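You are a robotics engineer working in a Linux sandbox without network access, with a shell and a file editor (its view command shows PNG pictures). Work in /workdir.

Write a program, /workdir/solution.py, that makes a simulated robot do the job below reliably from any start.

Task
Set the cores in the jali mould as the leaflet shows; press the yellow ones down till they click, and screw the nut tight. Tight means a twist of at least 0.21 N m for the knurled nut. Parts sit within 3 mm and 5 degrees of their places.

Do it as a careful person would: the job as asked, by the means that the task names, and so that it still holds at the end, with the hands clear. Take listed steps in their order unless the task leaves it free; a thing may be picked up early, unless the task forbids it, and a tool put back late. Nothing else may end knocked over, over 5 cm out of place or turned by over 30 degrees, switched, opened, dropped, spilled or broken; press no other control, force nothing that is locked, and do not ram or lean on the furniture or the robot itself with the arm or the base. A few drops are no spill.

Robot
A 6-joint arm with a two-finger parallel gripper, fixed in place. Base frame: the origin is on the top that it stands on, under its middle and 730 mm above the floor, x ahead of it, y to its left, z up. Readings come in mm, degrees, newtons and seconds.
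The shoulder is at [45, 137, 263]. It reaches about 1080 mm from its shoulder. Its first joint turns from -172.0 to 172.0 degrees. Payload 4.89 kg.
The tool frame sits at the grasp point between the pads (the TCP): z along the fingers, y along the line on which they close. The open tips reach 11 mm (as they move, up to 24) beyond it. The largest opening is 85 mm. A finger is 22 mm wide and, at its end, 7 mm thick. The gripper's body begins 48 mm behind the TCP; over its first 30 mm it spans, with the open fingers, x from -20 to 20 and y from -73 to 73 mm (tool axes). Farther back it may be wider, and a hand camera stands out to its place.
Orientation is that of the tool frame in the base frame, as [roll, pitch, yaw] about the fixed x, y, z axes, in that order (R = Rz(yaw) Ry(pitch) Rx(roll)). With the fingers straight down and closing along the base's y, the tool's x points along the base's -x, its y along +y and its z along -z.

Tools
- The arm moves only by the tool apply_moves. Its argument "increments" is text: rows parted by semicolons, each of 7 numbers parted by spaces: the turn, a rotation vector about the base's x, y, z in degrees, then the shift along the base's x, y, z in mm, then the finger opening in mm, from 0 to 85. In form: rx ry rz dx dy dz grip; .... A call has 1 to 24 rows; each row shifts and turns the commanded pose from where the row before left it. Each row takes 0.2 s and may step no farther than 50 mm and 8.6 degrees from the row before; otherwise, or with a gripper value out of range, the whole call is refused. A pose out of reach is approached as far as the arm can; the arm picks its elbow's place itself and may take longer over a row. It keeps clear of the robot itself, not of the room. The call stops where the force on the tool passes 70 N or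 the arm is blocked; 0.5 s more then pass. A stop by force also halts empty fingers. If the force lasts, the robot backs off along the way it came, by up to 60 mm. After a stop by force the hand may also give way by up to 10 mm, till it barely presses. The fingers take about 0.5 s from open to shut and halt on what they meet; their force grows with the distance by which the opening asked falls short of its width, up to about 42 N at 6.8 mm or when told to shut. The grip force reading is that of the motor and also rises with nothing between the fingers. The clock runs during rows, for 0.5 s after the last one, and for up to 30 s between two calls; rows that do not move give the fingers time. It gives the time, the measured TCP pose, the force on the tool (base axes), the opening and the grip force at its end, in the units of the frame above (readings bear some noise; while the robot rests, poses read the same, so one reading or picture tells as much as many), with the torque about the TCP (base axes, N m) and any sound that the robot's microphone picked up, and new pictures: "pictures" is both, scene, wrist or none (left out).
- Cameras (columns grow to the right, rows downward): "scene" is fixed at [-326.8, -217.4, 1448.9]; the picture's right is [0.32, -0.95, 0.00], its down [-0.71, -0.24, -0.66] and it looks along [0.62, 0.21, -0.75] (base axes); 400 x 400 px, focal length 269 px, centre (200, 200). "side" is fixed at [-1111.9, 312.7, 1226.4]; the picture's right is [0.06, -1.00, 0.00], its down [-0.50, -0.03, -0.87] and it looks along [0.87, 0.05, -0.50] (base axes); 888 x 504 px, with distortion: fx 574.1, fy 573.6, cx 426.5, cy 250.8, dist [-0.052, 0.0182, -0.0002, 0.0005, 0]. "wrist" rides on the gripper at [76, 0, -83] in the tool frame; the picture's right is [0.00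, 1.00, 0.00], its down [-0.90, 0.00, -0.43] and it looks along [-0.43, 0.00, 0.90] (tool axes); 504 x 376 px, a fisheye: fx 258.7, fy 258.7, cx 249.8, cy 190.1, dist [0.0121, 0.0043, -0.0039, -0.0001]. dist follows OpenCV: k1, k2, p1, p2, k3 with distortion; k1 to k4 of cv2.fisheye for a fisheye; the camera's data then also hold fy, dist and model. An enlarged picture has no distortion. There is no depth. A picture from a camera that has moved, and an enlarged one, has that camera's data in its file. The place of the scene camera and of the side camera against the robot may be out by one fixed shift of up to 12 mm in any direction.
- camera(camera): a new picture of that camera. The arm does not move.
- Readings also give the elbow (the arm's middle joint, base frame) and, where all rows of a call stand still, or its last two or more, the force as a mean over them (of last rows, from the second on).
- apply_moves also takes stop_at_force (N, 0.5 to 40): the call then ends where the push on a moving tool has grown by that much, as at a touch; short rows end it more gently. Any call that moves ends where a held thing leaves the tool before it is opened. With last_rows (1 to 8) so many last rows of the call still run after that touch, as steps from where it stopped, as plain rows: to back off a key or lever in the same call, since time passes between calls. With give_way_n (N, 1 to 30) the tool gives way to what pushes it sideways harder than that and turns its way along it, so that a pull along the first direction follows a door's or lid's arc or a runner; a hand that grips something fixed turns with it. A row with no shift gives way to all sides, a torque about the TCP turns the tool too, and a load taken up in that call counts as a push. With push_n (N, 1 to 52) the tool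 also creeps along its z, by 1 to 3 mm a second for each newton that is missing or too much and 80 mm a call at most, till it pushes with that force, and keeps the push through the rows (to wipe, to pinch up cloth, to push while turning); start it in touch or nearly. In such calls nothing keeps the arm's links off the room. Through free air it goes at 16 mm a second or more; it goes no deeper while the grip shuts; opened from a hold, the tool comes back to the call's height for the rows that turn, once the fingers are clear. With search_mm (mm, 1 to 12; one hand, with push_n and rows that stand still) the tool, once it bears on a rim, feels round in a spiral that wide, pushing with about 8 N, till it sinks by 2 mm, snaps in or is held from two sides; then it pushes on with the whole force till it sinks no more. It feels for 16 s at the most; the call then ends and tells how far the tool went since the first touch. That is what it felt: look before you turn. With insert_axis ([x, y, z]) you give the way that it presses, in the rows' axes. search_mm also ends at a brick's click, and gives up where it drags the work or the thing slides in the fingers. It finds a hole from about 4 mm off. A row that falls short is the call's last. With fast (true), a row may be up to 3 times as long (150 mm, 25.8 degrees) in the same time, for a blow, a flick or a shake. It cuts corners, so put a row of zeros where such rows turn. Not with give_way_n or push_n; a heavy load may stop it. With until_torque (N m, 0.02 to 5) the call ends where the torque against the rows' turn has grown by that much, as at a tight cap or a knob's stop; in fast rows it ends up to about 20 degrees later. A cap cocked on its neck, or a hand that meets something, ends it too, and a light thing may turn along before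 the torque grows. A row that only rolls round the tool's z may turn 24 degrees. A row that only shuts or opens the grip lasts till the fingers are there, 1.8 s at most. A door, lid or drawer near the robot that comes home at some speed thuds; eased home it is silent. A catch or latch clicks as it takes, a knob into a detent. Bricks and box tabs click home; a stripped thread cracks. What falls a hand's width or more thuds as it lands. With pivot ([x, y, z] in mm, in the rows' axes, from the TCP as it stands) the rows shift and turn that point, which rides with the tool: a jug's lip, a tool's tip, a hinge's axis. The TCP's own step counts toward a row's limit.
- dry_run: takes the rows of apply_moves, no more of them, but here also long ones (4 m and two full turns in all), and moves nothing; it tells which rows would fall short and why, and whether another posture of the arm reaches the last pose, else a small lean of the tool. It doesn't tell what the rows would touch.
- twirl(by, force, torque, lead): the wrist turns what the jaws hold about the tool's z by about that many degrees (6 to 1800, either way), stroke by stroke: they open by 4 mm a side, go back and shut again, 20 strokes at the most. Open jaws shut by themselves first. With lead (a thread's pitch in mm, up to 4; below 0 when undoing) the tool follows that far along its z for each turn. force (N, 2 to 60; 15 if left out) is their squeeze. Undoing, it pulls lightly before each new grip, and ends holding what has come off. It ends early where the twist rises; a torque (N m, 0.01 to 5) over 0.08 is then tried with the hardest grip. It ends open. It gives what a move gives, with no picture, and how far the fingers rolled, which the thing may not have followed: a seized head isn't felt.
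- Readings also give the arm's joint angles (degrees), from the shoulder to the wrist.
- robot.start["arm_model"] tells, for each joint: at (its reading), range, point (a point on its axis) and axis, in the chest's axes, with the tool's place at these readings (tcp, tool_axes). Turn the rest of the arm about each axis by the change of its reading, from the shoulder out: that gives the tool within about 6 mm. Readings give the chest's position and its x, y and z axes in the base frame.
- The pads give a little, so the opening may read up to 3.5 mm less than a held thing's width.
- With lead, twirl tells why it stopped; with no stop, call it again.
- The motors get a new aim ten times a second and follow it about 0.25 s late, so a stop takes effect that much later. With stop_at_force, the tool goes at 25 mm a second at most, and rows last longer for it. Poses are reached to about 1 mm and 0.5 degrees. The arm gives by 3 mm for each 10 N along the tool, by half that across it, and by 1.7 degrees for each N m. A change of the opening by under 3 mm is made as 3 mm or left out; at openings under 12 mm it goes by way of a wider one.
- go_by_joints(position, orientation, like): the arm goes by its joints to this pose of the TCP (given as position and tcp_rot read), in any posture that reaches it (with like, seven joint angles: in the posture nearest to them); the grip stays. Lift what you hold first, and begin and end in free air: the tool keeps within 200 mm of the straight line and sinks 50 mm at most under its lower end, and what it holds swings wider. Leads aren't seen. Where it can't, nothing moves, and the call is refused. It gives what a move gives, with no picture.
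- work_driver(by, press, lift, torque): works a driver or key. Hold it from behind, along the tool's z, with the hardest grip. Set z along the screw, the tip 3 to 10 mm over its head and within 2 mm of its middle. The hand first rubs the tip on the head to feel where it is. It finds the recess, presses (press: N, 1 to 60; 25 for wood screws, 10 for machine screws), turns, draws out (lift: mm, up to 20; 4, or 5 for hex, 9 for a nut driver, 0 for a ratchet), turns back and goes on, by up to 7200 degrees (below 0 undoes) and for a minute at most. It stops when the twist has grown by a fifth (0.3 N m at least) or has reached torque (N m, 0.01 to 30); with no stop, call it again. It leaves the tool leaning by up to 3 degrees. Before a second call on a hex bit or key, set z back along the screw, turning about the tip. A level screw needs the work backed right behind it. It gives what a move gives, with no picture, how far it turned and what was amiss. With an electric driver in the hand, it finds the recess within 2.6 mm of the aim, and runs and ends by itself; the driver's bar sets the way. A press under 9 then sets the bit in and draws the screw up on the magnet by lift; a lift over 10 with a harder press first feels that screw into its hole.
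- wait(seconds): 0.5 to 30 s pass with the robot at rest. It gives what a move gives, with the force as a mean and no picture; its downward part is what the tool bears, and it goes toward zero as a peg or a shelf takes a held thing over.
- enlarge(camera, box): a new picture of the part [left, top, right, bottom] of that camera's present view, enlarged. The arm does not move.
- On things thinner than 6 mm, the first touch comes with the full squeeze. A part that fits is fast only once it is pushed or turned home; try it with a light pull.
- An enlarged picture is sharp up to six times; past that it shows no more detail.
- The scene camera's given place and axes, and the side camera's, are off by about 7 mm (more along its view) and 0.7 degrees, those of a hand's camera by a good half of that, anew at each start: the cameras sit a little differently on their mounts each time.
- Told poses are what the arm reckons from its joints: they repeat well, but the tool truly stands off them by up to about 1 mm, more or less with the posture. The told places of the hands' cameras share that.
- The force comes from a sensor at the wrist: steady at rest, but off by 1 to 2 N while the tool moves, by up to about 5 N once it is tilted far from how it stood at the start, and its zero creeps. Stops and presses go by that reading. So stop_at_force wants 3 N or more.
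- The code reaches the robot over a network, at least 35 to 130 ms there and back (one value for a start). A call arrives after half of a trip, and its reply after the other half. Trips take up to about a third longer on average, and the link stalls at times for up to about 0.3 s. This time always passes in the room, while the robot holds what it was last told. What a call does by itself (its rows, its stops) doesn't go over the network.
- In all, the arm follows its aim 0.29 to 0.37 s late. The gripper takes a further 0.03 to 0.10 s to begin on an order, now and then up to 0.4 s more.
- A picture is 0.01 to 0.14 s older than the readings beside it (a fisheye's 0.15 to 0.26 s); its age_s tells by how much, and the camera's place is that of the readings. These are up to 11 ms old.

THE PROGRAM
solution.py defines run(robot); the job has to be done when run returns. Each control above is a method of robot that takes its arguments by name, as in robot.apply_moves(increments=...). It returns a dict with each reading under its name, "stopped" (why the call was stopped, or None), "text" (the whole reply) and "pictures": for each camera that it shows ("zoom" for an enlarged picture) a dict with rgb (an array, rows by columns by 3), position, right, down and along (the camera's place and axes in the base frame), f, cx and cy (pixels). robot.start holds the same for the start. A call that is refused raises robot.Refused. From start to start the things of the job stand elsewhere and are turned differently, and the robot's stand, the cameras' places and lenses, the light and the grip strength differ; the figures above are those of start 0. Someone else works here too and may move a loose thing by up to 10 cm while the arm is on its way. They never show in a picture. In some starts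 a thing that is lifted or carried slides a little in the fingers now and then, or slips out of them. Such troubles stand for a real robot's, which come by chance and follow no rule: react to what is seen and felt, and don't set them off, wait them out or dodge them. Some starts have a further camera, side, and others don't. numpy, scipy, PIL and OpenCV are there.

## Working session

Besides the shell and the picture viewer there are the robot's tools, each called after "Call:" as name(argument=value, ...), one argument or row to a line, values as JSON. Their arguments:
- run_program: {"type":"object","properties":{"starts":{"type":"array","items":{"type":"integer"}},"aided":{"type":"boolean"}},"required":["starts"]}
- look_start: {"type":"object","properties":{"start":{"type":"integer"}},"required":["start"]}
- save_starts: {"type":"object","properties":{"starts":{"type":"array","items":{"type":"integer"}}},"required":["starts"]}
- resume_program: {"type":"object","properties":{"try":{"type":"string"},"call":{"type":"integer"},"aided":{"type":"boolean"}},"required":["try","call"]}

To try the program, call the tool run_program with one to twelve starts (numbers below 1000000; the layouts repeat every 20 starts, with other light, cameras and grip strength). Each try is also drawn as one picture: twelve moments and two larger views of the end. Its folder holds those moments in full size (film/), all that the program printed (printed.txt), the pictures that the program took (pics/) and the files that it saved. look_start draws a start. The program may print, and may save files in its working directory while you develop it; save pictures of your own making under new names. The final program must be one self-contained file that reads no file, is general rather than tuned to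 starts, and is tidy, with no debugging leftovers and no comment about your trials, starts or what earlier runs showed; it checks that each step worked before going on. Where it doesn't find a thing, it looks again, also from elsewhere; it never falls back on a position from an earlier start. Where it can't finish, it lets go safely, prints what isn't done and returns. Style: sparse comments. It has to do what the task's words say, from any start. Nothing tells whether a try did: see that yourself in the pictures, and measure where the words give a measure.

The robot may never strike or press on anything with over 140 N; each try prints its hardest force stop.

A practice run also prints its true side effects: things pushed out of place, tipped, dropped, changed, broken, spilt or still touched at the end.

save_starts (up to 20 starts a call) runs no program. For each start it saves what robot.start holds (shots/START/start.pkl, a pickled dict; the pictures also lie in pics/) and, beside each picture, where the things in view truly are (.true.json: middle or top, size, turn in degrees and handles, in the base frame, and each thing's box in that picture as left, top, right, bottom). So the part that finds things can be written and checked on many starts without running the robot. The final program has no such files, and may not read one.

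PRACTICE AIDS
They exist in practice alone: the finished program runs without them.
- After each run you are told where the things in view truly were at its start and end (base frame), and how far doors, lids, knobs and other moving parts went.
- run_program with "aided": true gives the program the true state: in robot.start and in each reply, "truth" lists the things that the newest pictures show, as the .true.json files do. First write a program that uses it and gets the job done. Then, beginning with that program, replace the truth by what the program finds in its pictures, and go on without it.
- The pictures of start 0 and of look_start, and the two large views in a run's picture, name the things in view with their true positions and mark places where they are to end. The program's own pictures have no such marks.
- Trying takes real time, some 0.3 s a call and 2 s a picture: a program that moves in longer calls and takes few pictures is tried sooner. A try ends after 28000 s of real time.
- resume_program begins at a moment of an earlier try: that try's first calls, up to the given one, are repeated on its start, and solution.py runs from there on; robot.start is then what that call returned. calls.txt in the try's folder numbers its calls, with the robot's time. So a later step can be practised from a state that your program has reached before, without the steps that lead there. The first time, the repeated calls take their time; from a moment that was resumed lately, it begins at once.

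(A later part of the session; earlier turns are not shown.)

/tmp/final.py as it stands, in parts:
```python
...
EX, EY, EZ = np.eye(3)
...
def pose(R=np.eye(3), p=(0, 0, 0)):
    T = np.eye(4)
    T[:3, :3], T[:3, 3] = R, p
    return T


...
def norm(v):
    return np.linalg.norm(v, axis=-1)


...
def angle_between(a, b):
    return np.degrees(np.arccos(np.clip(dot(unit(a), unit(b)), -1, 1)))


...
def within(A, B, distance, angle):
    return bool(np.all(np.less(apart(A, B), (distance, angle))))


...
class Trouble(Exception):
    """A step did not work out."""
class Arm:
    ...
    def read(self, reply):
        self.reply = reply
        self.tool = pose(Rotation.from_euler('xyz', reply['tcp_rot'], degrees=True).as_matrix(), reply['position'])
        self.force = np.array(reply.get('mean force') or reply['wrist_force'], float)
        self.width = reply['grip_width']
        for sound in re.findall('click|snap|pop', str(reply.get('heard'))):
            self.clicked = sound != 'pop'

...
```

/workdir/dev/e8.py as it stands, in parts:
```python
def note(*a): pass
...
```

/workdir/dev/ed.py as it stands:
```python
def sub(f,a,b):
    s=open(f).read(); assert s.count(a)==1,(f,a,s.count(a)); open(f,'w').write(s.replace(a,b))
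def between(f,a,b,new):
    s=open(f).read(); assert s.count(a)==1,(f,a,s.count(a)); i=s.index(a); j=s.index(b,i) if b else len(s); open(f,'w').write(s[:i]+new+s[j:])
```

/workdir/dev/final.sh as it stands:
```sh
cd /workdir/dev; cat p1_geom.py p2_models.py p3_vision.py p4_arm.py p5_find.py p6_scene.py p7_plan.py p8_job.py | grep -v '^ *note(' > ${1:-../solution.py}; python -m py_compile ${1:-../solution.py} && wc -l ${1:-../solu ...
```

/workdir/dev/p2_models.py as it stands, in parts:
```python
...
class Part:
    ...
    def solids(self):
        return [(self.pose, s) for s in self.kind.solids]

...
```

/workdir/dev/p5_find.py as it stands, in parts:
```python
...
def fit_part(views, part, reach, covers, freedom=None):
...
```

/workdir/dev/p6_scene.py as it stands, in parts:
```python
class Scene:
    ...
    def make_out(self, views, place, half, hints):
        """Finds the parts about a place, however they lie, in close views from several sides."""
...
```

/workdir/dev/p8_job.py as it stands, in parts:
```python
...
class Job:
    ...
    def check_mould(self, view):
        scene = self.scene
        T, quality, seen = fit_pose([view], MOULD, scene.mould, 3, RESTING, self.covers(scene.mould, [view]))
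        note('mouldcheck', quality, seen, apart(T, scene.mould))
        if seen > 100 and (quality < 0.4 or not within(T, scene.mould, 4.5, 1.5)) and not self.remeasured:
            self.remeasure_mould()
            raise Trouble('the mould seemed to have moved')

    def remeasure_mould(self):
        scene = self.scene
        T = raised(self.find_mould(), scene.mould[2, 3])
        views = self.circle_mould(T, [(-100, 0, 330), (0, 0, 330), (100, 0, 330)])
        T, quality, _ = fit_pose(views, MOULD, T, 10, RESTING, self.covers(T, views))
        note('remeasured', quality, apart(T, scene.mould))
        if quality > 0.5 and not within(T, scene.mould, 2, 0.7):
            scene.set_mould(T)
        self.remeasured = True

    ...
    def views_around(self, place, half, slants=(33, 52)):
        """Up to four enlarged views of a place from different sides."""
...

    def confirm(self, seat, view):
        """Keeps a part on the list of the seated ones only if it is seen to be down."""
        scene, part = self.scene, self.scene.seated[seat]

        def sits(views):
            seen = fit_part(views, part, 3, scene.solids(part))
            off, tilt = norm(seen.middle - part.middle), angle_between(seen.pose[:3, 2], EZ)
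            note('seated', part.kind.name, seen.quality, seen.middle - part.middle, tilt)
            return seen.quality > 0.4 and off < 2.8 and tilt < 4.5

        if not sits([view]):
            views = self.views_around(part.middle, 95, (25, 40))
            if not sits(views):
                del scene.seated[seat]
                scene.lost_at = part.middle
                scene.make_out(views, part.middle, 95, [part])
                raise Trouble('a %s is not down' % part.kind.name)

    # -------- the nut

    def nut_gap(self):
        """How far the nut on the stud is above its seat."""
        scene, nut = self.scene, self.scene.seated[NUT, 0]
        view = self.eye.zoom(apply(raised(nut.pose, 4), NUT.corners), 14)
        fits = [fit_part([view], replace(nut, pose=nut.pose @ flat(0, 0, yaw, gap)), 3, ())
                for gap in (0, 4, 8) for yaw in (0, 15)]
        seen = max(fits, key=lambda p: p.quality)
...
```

Call:
run_program(
  starts=[54,50,46,49],
  aided=true,
)

```text
start 54: the program ran to its end; ended at 1364 s after 734 calls; force stops 0; side effects: none; picture: runs/025_start54/film.png
truly, at the start (base frame, mm): petal core middle [928.0, -53.0, 29.0], turned -41.0 degrees; petal core middle [627.0, 66.0, 29.0], turned 91.0 degrees; petal core middle [951.0, -462.0, 29.0], turned -4.0 degrees; petal core middle [763.0, -136.0, 29.0], turned 49.0 degrees; fan core middle [409.0, -41.0, 29.0], turned 10.0 degrees; fan core middle [212.0, -305.0, 29.0], turned 87.0 degrees; fan core middle [300.0, -235.0, 29.0], turned 117.0 degrees; fan core middle [252.0, -431.0, 29.0], turned -21.0 degrees; centre core middle [91.0, -285.0, 26.0], turned -127.0 degrees; small round core middle [855.0, -361.0, 12.0], turned 126.0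 degrees; small round core middle [890.0, -240.0, 12.0], turned 163.0 degrees; small round core middle [959.0, -250.0, 12.0], turned -69.0 degrees; knurled nut middle [331.0, -139.0, 8.0], turned -40.0 degrees
truly, at the end (base frame, mm): petal core middle [614.0, -304.0, 33.0], turned -45.0 degrees; petal core middle [486.0, -177.0, 33.0], turned -45.0 degrees; petal core middle [487.0, -303.0, 33.0], turned 45.0 degrees; petal core middle [613.0, -177.0, 33.0], turned 45.0 degrees; fan core middle [457.0, -240.0, 33.0], turned -90.0 degrees; fan core middle [550.0, -333.0, 33.0], turned 0.0 degrees; fan core middle [550.0, -147.0, 33.0], turned 180.0 degrees; fan core middle [643.0, -240.0, 33.0], turned 90.0 degrees; centre core middle [550.0, -240.0, 30.0], turned 128.0 degrees; small round core middle [550.0, -293.0, 33.0], turned 74.0 degrees; small round core middle [603.0, -240.0, 33.0], turned 46.0 degrees; small round core middle [550.0, -187.0, 33.0], turned 103.0 degrees; small round core middle [497.0, -240.0, 33.0], turned -51.0 degrees; knurled nut middle [550.0, -240.0, 64.0], turned -70.0 degrees; jali mould middle [550.0, -240.0, 37.0], turned -180.0 degrees; leaflet middle [564.0, -537.0, 133.0], turned 177.0 degrees
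seated 14 t 1363.9 cpu 79 troubles 10

start 50: the program ran to its end; ended at 1104 s after 611 calls; force stops 0; side effects: none; picture: runs/025_start50/film.png
truly, at the start (base frame, mm): petal core middle [846.0, -313.0, 29.0], turned -67.0 degrees; petal core middle [628.0, -76.0, 29.0], turned 81.0 degrees; petal core middle [1006.0, -411.0, 29.0], turned 9.0 degrees; petal core middle [832.0, -451.0, 29.0], turned 97.0 degrees; fan core middle [519.0, -143.0, 29.0], turned -153.0 degrees; fan core middle [226.0, -220.0, 29.0], turned 109.0 degrees; fan core middle [231.0, -490.0, 29.0], turned -136.0 degrees; fan core middle [334.0, -379.0, 29.0], turned 5.0 degrees; centre core middle [382.0, -292.0, 26.0], turned 12.0 degrees; small round core middle [789.0, -193.0, 12.0], turned -158.0 degrees; small round core middle [894.0, -589.0, 12.0], turned 179.0 degrees; small round core middle [962.0, -165.0, 12.0], turned 160.0 degrees; small round core middle [945.0, -258.0, 12.0], turned -154.0 degrees; knurled nut middle [413.0, -201.0, 8.0], turned -119.0 degrees
truly, at the end (base frame, mm): petal core middle [663.0, -403.0, 33.0], turned -45.0 degrees; petal core middle [664.0, -276.0, 33.0], turned 45.0 degrees; petal core middle [536.0, -403.0, 33.0], turned 45.0 degrees; petal core middle [536.0, -276.0, 33.0], turned 135.0 degrees; fan core middle [599.0, -247.0, 33.0], turned 180.0 degrees; fan core middle [692.0, -340.0, 33.0], turned 90.0 degrees; fan core middle [599.0, -433.0, 33.0], turned 0.0 degrees; fan core middle [506.0, -340.0, 33.0], turned -90.0 degrees; centre core middle [600.0, -340.0, 30.0], turned -124.0 degrees; small round core middle [653.0, -340.0, 33.0], turned 46.0 degrees; small round core middle [547.0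, -340.0, 33.0], turned 50.0 degrees; small round core middle [600.0, -287.0, 33.0], turned 90.0 degrees; small round core middle [600.0, -393.0, 33.0], turned 88.0 degrees; knurled nut middle [600.0, -340.0, 64.0], turned -128.0 degrees; jali mould middle [600.0, -340.0, 37.0], turned -180.0 degrees; leaflet middle [559.0, -663.0, 133.0], turned 180.0 degrees
seated 14 t 1103.9 cpu 54 troubles 4

start 46: the program ran to its end; ended at 1780 s after 1028 calls; force stops 0; side effects: none; picture: runs/025_start46/film.png
truly, at the start (base frame, mm): petal core middle [587.0, -111.0, 29.0], turned 19.0 degrees; petal core middle [727.0, -431.0, 29.0], turned 121.0 degrees; petal core middle [839.0, -262.0, 29.0], turned -98.0 degrees; petal core middle [919.0, -435.0, 29.0], turned 157.0 degrees; fan core middle [295.0, -432.0, 29.0], turned -93.0 degrees; fan core middle [125.0, -494.0, 29.0], turned -68.0 degrees; fan core middle [394.0, -126.0, 29.0], turned 154.0 degrees; fan core middle [287.0, -304.0, 29.0], turned 10.0 degrees; centre core middle [259.0, -181.0, 26.0], turned 106.0 degrees; small round core middle [705.0, -298.0, 12.0], turned 35.0 degrees; small round core middle [671.0, -130.0, 12.0], turned 88.0 degrees; small round core middle [586.0, -519.0, 12.0], turned 179.0 degrees; small round core middle [819.0, -119.0, 12.0], turned 8.0 degrees; knurled nut middle [298.0, -110.0, 8.0], turned 30.0 degrees; jali mould middle [500.0, -340.0, 37.0], turned 180.0 degrees
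truly, at the end (base frame, mm): petal core middle [563.0, -275.0, 33.0], turned 45.0 degrees; petal core middle [563.0, -402.0, 33.0], turned 135.0 degrees; petal core middle [436.0, -403.0, 33.0], turned -135.0 degrees; petal core middle [919.0, -435.0, 29.0], turned 157.0 degrees; fan core middle [295.0, -432.0, 29.0], turned -93.0 degrees; fan core middle [125.0, -494.0, 29.0], turned -68.0 degrees; fan core middle [394.0, -126.0, 29.0], turned 154.0 degrees; fan core middle [287.0, -304.0, 29.0], turned 10.0 degrees; centre core middle [500.0, -339.0, 30.0], turned -134.0 degrees; small round core middle [553.0, -339.0, 33.0], turned 29.0 degrees; small round core middle [500.0, -286.0, 33.0], turned -146.0 degrees; small round core middle [447.0, -339.0, 33.0], turned 72.0 degrees; small round core middle [500.0, -392.0, 33.0], turned 32.0 degrees; knurled nut middle [500.0, -339.0, 64.0], turned 20.0 degrees; jali mould middle [500.0, -339.0, 37.0], turned 180.0 degrees; leaflet middle [493.0, -661.0, 133.0], turned 177.0 degrees
Not done: seat 2 x petal core, seat 4 x fan core, inspect the mould. Last trouble: a petal core is not down
seated 8 t 1780.1 cpu 182 troubles 17

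start 49: the program ran to its end; ended at 1147 s after 650 calls; force stops 0; side effects: none; picture: runs/025_start49/film.png
truly, at the start (base frame, mm): petal core middle [770.0, -258.0, 29.0], turned 118.0 degrees; petal core middle [684.0, -450.0, 29.0], turned 47.0 degrees; petal core middle [794.0, -630.0, 29.0], turned 13.0 degrees; petal core middle [585.0, -574.0, 29.0], turned -115.0 degrees; fan core middle [334.0, -105.0, 29.0], turned -34.0 degrees; fan core middle [364.0, -9.0, 29.0], turned 17.0 degrees; fan core middle [628.0, -90.0, 29.0], turned 11.0 degrees; fan core middle [587.0, 71.0, 29.0], turned 33.0 degrees; centre core middle [498.0, 0.0, 26.0], turned 138.0 degrees; small round core middle [823.0, -170.0, 12.0], turned -109.0 degrees; small round core middle [666.0, -665.0, 12.0], turned 146.0 degrees; small round core middle [796.0, -386.0, 12.0], turned -62.0 degrees; small round core middle [716.0, -562.0, 12.0], turned 64.0 degrees; knurled nut middle [451.0, 135.0, 8.0], turned -140.0 degrees; jali mould middle [502.0, -276.0, 37.0], turned 135.0 degrees
truly, at the end (base frame, mm): petal core middle [592.0, -275.0, 33.0], turned -180.0 degrees; petal core middle [502.0, -365.0, 33.0], turned 90.0 degrees; petal core middle [412.0, -275.0, 33.0], turned 0.0 degrees; petal core middle [501.0, -185.0, 33.0], turned -90.0 degrees; fan core middle [436.0, -210.0, 33.0], turned -135.0 degrees; fan core middle [437.0, -341.0, 33.0], turned -44.0 degrees; fan core middle [568.0, -340.0, 33.0], turned 45.0 degrees; fan core middle [567.0, -209.0, 33.0], turned 135.0 degrees; centre core middle [502.0, -276.0, 30.0], turned -12.0 degrees; small round core middle [539.0, -313.0, 33.0], turned -3.0 degrees; small round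 core middle [464.0, -238.0, 33.0], turned 21.0 degrees; small round core middle [464.0, -313.0, 33.0], turned 100.0 degrees; small round core middle [539.0, -238.0, 33.0], turned -134.0 degrees; knurled nut middle [502.0, -275.0, 64.0], turned 153.0 degrees; jali mould middle [502.0, -275.0, 37.0], turned 135.0 degrees; leaflet middle [270.0, -512.0, 133.0], turned 135.0 degrees
seated 14 t 1147.2 cpu 67 troubles 4
```

```bash
cd /workdir/runs; for s in 54 50 49; do echo == $s; grep "TROUBLE\|blocked\|SHIFTED\|remeasured\|True$" 025_start$s/notes.txt | grep -v " press " | cut -c1-150; done; echo == 46; grep -v "  REPLY" 025_start46/notes.txt | grep -n "TROUBLE\|SHIFTED\|remeasured" | head -8 | cut -c1-150;  grep -v "  REPLY" 025_start46/notes.txt | awk '/SHIFTED/{n++} n>=3' | head -50 | cut -c1-180
```

```text
== 54
  39.0 v12 SHIFTED [ 7.78 -1.85  0.  ] -0.99
 113.8 v25 TROUBLE Trouble('the mould is out of reach') [ 554.6 -232.3  237.2] 0.00
 172.2 v37 TROUBLE Trouble('the centre core met something above the table') [533.1 -32.6  68.3] 24.00
 225.9 v49 remeasured 0.97 (7.94 1.00)
 225.9 v49 TROUBLE Trouble('the mould seemed to have moved') [ 554.1 -232.8  237. ] 47.60
 554.1 v83 SHIFTED [20.29 22.1   0.  ] -2.34
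 626.0 v99 remeasured 0.97 (30.11 2.35)
 626.0 v99 TROUBLE Trouble('the mould seemed to have moved') [ 554.4 -233.   236.9] 13.60
 745.4 v120 TROUBLE Trouble('the yellow core slipped out') [ 795.9 -227.9   96.9] 0.00
 864.7 v146 TROUBLE Trouble('the petal core slipped out') [ 553.9 -100.8  141.3] 0.00
 888.0 v151 TROUBLE Trouble('the petal core slipped out') [ 652.1 -294.8  143. ] 0.00
 923.3 v160 SHIFTED [ 2.01 -3.46  0.  ] 0.83
1019.6 v180 TROUBLE Trouble('a petal core is not down') [ 478.7 -173.7  162.6] 85.20
1061.6 v190 remeasured 0.96 (3.94 0.82)
1061.6 v190 TROUBLE Trouble('the mould seemed to have moved') [ 554.3 -232.3  237.2] 13.60
1238.4 v232 SHIFTED [ 4.42 -6.67  0.  ] -0.93
1274.8 v242 remeasured 0.84 (8.01 0.94)
1274.8 v242 TROUBLE Trouble('the mould seemed to have moved') [ 553.7 -232.6  237.3] 13.60
== 50
  36.0 v12 SHIFTED [28.71  8.69  0.  ] 4.12
  75.8 v22 remeasured 0.96 (30.07 4.15)
  75.8 v22 TROUBLE Trouble('the mould seemed to have moved') [ 608.2 -327.5  229.4] 47.90
 369.1 v52 SHIFTED [-4.04  6.9   0.  ] 1.72
 435.2 v68 remeasured 0.96 (7.68 1.69)
 435.2 v68 TROUBLE Trouble('the mould seemed to have moved') [ 607.6 -328.5  230.2] 13.60
 669.7 v119 SHIFTED [ 50.64 -32.17   0.  ] 6.24
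 704.8 v129 remeasured 0.94 (59.99 6.23)
 704.8 v129 TROUBLE Trouble('the mould seemed to have moved') [ 608.8 -328.5  229.3] 13.60
 881.0 v173 SHIFTED [-3.95  0.62  0.  ] 0.29
 945.8 v190 remeasured 0.70 (3.93 0.39)
 945.8 v190 TROUBLE Trouble('the mould seemed to have moved') [ 607.2 -328.   229.7] 13.60
== 49
  48.1 v13 SHIFTED [57.9  15.74  0.  ] -13.73
 141.3 v35 remeasured 0.98 (60.03 13.74)
 141.3 v35 TROUBLE Trouble('the mould seemed to have moved') [ 514.4 -265.   237.7] 48.00
 425.1 v63 SHIFTED [7.18 3.52 0.  ] -0.76
 520.6 v85 remeasured 0.97 (8.23 0.80)
 520.6 v85 TROUBLE Trouble('the mould seemed to have moved') [ 512.9 -264.8  238.4] 14.00
 786.9 v142 SHIFTED [-10.73 -28.01   0.  ] -7.19
 825.1 v152 remeasured 0.97 (30.09 7.19)
 825.1 v152 TROUBLE Trouble('the mould seemed to have moved') [ 513.9 -264.6  238.6] 13.60
1021.0 v200 SHIFTED [ 7.93 -1.09  0.  ] 1.36
1079.5 v216 remeasured 0.86 (8.22 1.33)
1079.5 v216 TROUBLE Trouble('the mould seemed to have moved') [ 512.2 -263.5  238.7] 14.00
== 46
4:  35.4 v12 SHIFTED [2.52 3.11 0.  ] -0.05
28: 126.9 v35 remeasured 0.97 (4.13 0.05)
29: 126.9 v35 TROUBLE Trouble('the mould seemed to have moved') [ 502.8 -328.6  240.4] 46.40
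72: 435.4 v69 SHIFTED [3.99 0.28 0.  ] 0.72
116: 612.1 v109 remeasured 0.88 (4.23 0.65)
117: 612.1 v109 TROUBLE Trouble('the mould seemed to have moved') [ 502.2 -327.8  240.4] 13.70
163: 775.4 v147 SHIFTED [-3.95  0.63  0.  ] -0.62
183: 859.7 v165 TROUBLE Trouble('a petal core is not down') [ 430.1 -389.7  166.6] 85.10
 775.4 v147 SHIFTED [-3.95  0.63  0.  ] -0.62
 778.5 v149 examined petal core [ 839.7  -261.03   23.2 ] ([ 839.76 -261.8    23.2 ] 0.97) 14 16 False
 784.0 v150 there 0.93 (0.94 0.99) 0.57
 785.8 v150 gripped 14.00 14 [-0.16 -0.4   0.02] [1.27 1.48 0.41]
 785.8 v151 shut 0.96 [-0.19 -0.22  0.  ] [0.   0.   0.04]
 791.7 v152 grip petal core 0.90 False [ 0.    0.11 -0.05] [-0.1  -0.37 -0.14]
 791.7 v153 mouldcheck 0.99 664.20 (3.51 0.52)
 796.0 v154 grip petal core 0.91 False [0.   0.05 0.15] [-0.05 -0.18 -0.27]
 799.2 v155 grip petal core 0.95 False [0.  0.1 0.2] [-0.01 -0.02 -0.38]
 799.2 v155 insert True 19.92 [-0.39  0.62] [1.31 0.72 1.17]
 799.2 v156 mouldcheck 0.95 547.01 (3.49 0.57)
 818.9 v157 grip petal core 0.94 True [-0.    0.09 -0.54] [ 0.18  0.82 -3.51]
 818.9 v157 insert True 18.96 [0.18 0.59] [ 2.9  -0.52  1.21]
 822.1 v158 grip petal core 0.95 False [-0.   -0.03 -0.12] [-0.02 -0.09 -0.39]
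 826.5 v159 grip petal core 0.95 False [-0.   -0.02 -0.06] [-0.01 -0.05 -0.48]
 826.5 v159 insert True 19.27 [ 0.36 -0.23] [1.17 0.9  0.77]
 826.5 v160 mouldcheck 0.95 531.52 (3.52 0.60)
 836.2 v160 insert True -0.60 [ 5.61 -1.58] [0.93 1.28 1.58]
 839.9 v161 seated petal core 0.94 [ 4.82 -1.12 -0.65] 0.72
 859.7 v165 seated petal core 0.94 [ 4.61 -0.9  -0.64] 0.32
 859.7 v165 TROUBLE Trouble('a petal core is not down') [ 430.1 -389.7  166.6] 85.10
 871.3 v167 there 0.98 (1.00 0.97) 0.44
 871.3 v167 examined petal core [ 436.32 -402.37   26.54] ([ 436.32 -402.37   26.54] 0.95) 14 16 False
 876.5 v168 there 0.98 (0.93 0.98) 0.59
 877.9 v168 gripped 14.00 14 [0.22 0.2  0.18] [1.89 0.72 1.55]
 877.9 v169 shut 0.95 [0. 0. 0.] [0. 0. 0.]
 883.7 v170 grip petal core 0.94 False [ 0.   -0.03  0.07] [0.04 0.15 0.38]
 883.7 v171 mouldcheck 0.90 839.51 (3.92 0.58)
 888.0 v172 grip petal core 0.95 False [ 0.   -0.05  0.09] [0.   0.   0.28]
 891.1 v173 grip petal core 0.95 False [-0.   -0.03 -0.11] [0.08 0.28 0.29]
 891.1 v173 insert True 19.36 [0.48 0.1 ] [1.07 1.32 1.28]
 891.1 v174 mouldcheck 0.92 712.35 (4.04 0.59)
 900.5 v174 insert True -1.03 [ 4.5 -2.8] [0.79 1.58 0.34]
 903.9 v175 seated petal core 0.69 [ 0.92 -2.66 -5.48] 5.98
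 926.0 v179 seated petal core 0.94 [ 4.14 -1.9  -0.55] 0.11
 926.0 v179 TROUBLE Trouble('a petal core is not down') [ 425.1 -392.6  166.6] 85.10
 937.6 v181 there 0.98 (1.00 0.96) 0.39
 937.6 v181 examined petal core [ 435.85 -403.38   26.64] ([ 435.85 -403.38   26.64] 0.94) 14 16 False
 942.9 v182 there 0.97 (0.93 0.96) 0.39
 944.3 v182 gripped 14.00 14 [ 0.24  0.24 -0.12] [1.51 1.92 2.08]
 944.3 v183 shut 0.94 [0. 0. 0.] [0. 0. 0.]
 950.0 v184 grip petal core 0.97 False [ 0.   -0.12 -0.11] [-0.03  0.13 -0.15]
 950.0 v185 mouldcheck 0.86 901.00 (3.78 0.60)
 954.3 v186 grip petal core 0.98 False [ 0.   -0.09 -0.1 ] [-0.02  0.09 -0.06]
 957.6 v187 grip petal core 0.98 False [-0.   -0.08 -0.06] [-0.01  0.04 -0.02]
 957.6 v187 insert True 19.36 [0.48 0.53] [1.16 0.74 0.43]
 957.6 v188 mouldcheck 0.88 695.99 (3.76 0.61)
 966.7 v188 insert True -0.93 [ 5.17 -1.58] [0.98 1.11 0.98]
 970.0 v189 seated petal core 0.97 [ 4.52 -0.97 -0.36] 0.97
 990.6 v193 seated petal core 0.94 [ 4.65 -1.36 -0.41] 0.72
```

```bash
cd /workdir/dev && cat > /tmp/e.py <<'EOF'
from ed import *
f='p8_job.py'
sub(f,"not within(T, scene.mould, 4.5, 1.5)","not within(T, scene.mould, 3.3, 1.5)")
sub(f,"        if quality > 0.5 and not within(T, scene.mould, 2, 0.7):\n","        if quality > 0.55:\n")
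s=open(f).read(); a=s.index('    def confirm(self, seat, view):'); b=s.index('    # -------- the nut')
s=s[:a]+'''    def sits(self, seat, views):
        part = self.scene.seated[seat]
        seen = fit_part(views, part, 3, self.scene.solids(part))
        off, tilt = norm(seen.middle - part.middle), angle_between(seen.pose[:3, 2], EZ)
        note('seated', part.kind.name, seen.quality, seen.middle - part.middle, tilt)
        return seen.quality > 0.4 and off < 2.8 and tilt < 4.5

    def confirm(self, seat, view):
        """Keeps a part on the list of the seated ones only if it is seen to be down."""
        scene = self.scene
        if self.sits(seat, [view]):
            return
        views = self.views_around(scene.seated[seat].middle, 95, (25, 40))
        if not self.sits(seat, views):
            with suppress(Trouble):
                self.remeasure_mould()
        if not self.sits(seat, views):
            part = scene.seated.pop(seat)
            scene.lost_at = part.middle
            scene.make_out(views, part.middle, 95, [part])
            raise Trouble('a %s is not down' % part.kind.name)

'''+s[b:]
open(f,'w').write(s)
EOF
PYTHONPATH=. python /tmp/e.py; grep -B12 -A6 "met something above the table" ../runs/025_start54/notes.txt | cut -c1-170; cat ../runs/02[1-4]*/notes.txt | grep " seated " | python -c "
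import sys,re,numpy as np
for kind in ('centre','petal','fan'):
    pass
L=[l for l in sys.stdin]
for kind in ('centre','petal','fan'):
    A=np.array([[float(x) for x in re.findall(r'-?\d+\.\d*',l.split(' core ')[1])] for l in L if 'seated '+kind in l])
    d=np.linalg.norm(A[:,1:4],axis=1); print(kind,len(A),'q',np.percentile(A[:,0],[0,2,50]),'off',np.percentile(d,[50,95,99,100]).round(1),'tilt',np.percentile(A[:,4],[50,95,100]), (d>2.8).sum())
"
```

```text
 105.2 v25   REPLY thud | stopped in row 6: the held thing left the tool; the commanded pose is now the measured one | [ 542.5 -246.1  237.4] 0.00
 113.8 v25 TROUBLE Trouble('the mould is out of reach') [ 554.6 -232.3  237.2] 0.00
 137.5 v30 study [ 496.53 -336.87   30.  ] 95 4
 137.5 v30 studied [('centre core', array([ 498.9, -337.6,   27.8]), array([0.32, 0.95, 0.  ]), 0.87)]
 145.4 v32 there 0.99 (1.00 0.95) 0.54
 145.4 v32 examined centre core [ 498.9  -337.57   27.79] ([ 498.9  -337.57   27.79] 0.87) 26 16 False
 151.5 v33 there 0.97 (0.99 0.96) 0.29
 153.2 v33 gripped 24.00 26 [0.42 0.19 0.38] [0.4  0.89 2.55]
 153.2 v34 shut 0.87 [0. 0. 0.] [0. 0. 0.]
 163.7 v35 grip centre core 0.66 True [ 9.8  -0.17  1.36] [7.38 4.45 0.03]
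 172.2 v37 grip centre core 0.97 True [-1.44 -0.01  3.94] [-7.14 -4.06 -0.  ]
 172.2 v37 stood 6.21 [-1.7  -1.39 -1.34]
 172.2 v37 TROUBLE Trouble('the centre core met something above the table') [533.1 -32.6  68.3] 24.00
 178.1 v38 grip centre core 0.99 False [-0.14  0.05 -0.01] [-0.04 -0.03  0.  ]
 186.2 v39 stood 2.75 [-2.08  0.26 -2.58]
 194.4 v41 examined centre core [539.68 -19.37  20.8 ] ([539.78 -19.42  20.8 ] 0.94) 48 16 False
 200.6 v42 there 0.94 (1.00 0.95) 0.42
 202.9 v42 gripped 47.60 48 [0.32 0.02 0.38] [-0.25 -0.05  0.81]
 202.9 v43 shut 0.91 [-0.03 -0.28  0.  ] [0. 0. 0.]
centre 32 q [0.87   0.8824 0.95  ] off [0.6 1.2 1.3 1.3] tilt [0.1    0.2635 0.29  ] 0
petal 224 q [0.7    0.7646 0.93  ] off [1.1 3.9 5.2 7.6] tilt [0.62  2.755 4.78 ] 29
fan 208 q [0.62   0.7614 0.925 ] off [1.  3.3 7.5 9.7] tilt [ 0.455   4.4895 10.81  ] 23
```

```bash
cd /workdir/dev && cat final.sh build.sh && sh final.sh /tmp/final.py; python lint.py /tmp/final.py; wc -l /tmp/final.py; python -m py_compile /tmp/final.py && echo ok
```

```text
cd /workdir/dev; cat p1_geom.py p2_models.py p3_vision.py p4_arm.py p5_find.py p6_scene.py p7_plan.py p8_job.py | grep -v '^ *note(' > ${1:-../solution.py}; python -m py_compile ${1:-../solution.py} && wc -l ${1:-../solution.py}
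cd /workdir/dev; cat p1_geom.py p2_models.py p3_vision.py p4_arm.py p5_find.py p6_scene.py p7_plan.py p8_job.py $1 > ../solution.py; python -m py_compile ../solution.py && wc -l ../solution.py
2035 /tmp/final.py
unused def run
2035 /tmp/final.py
ok
```

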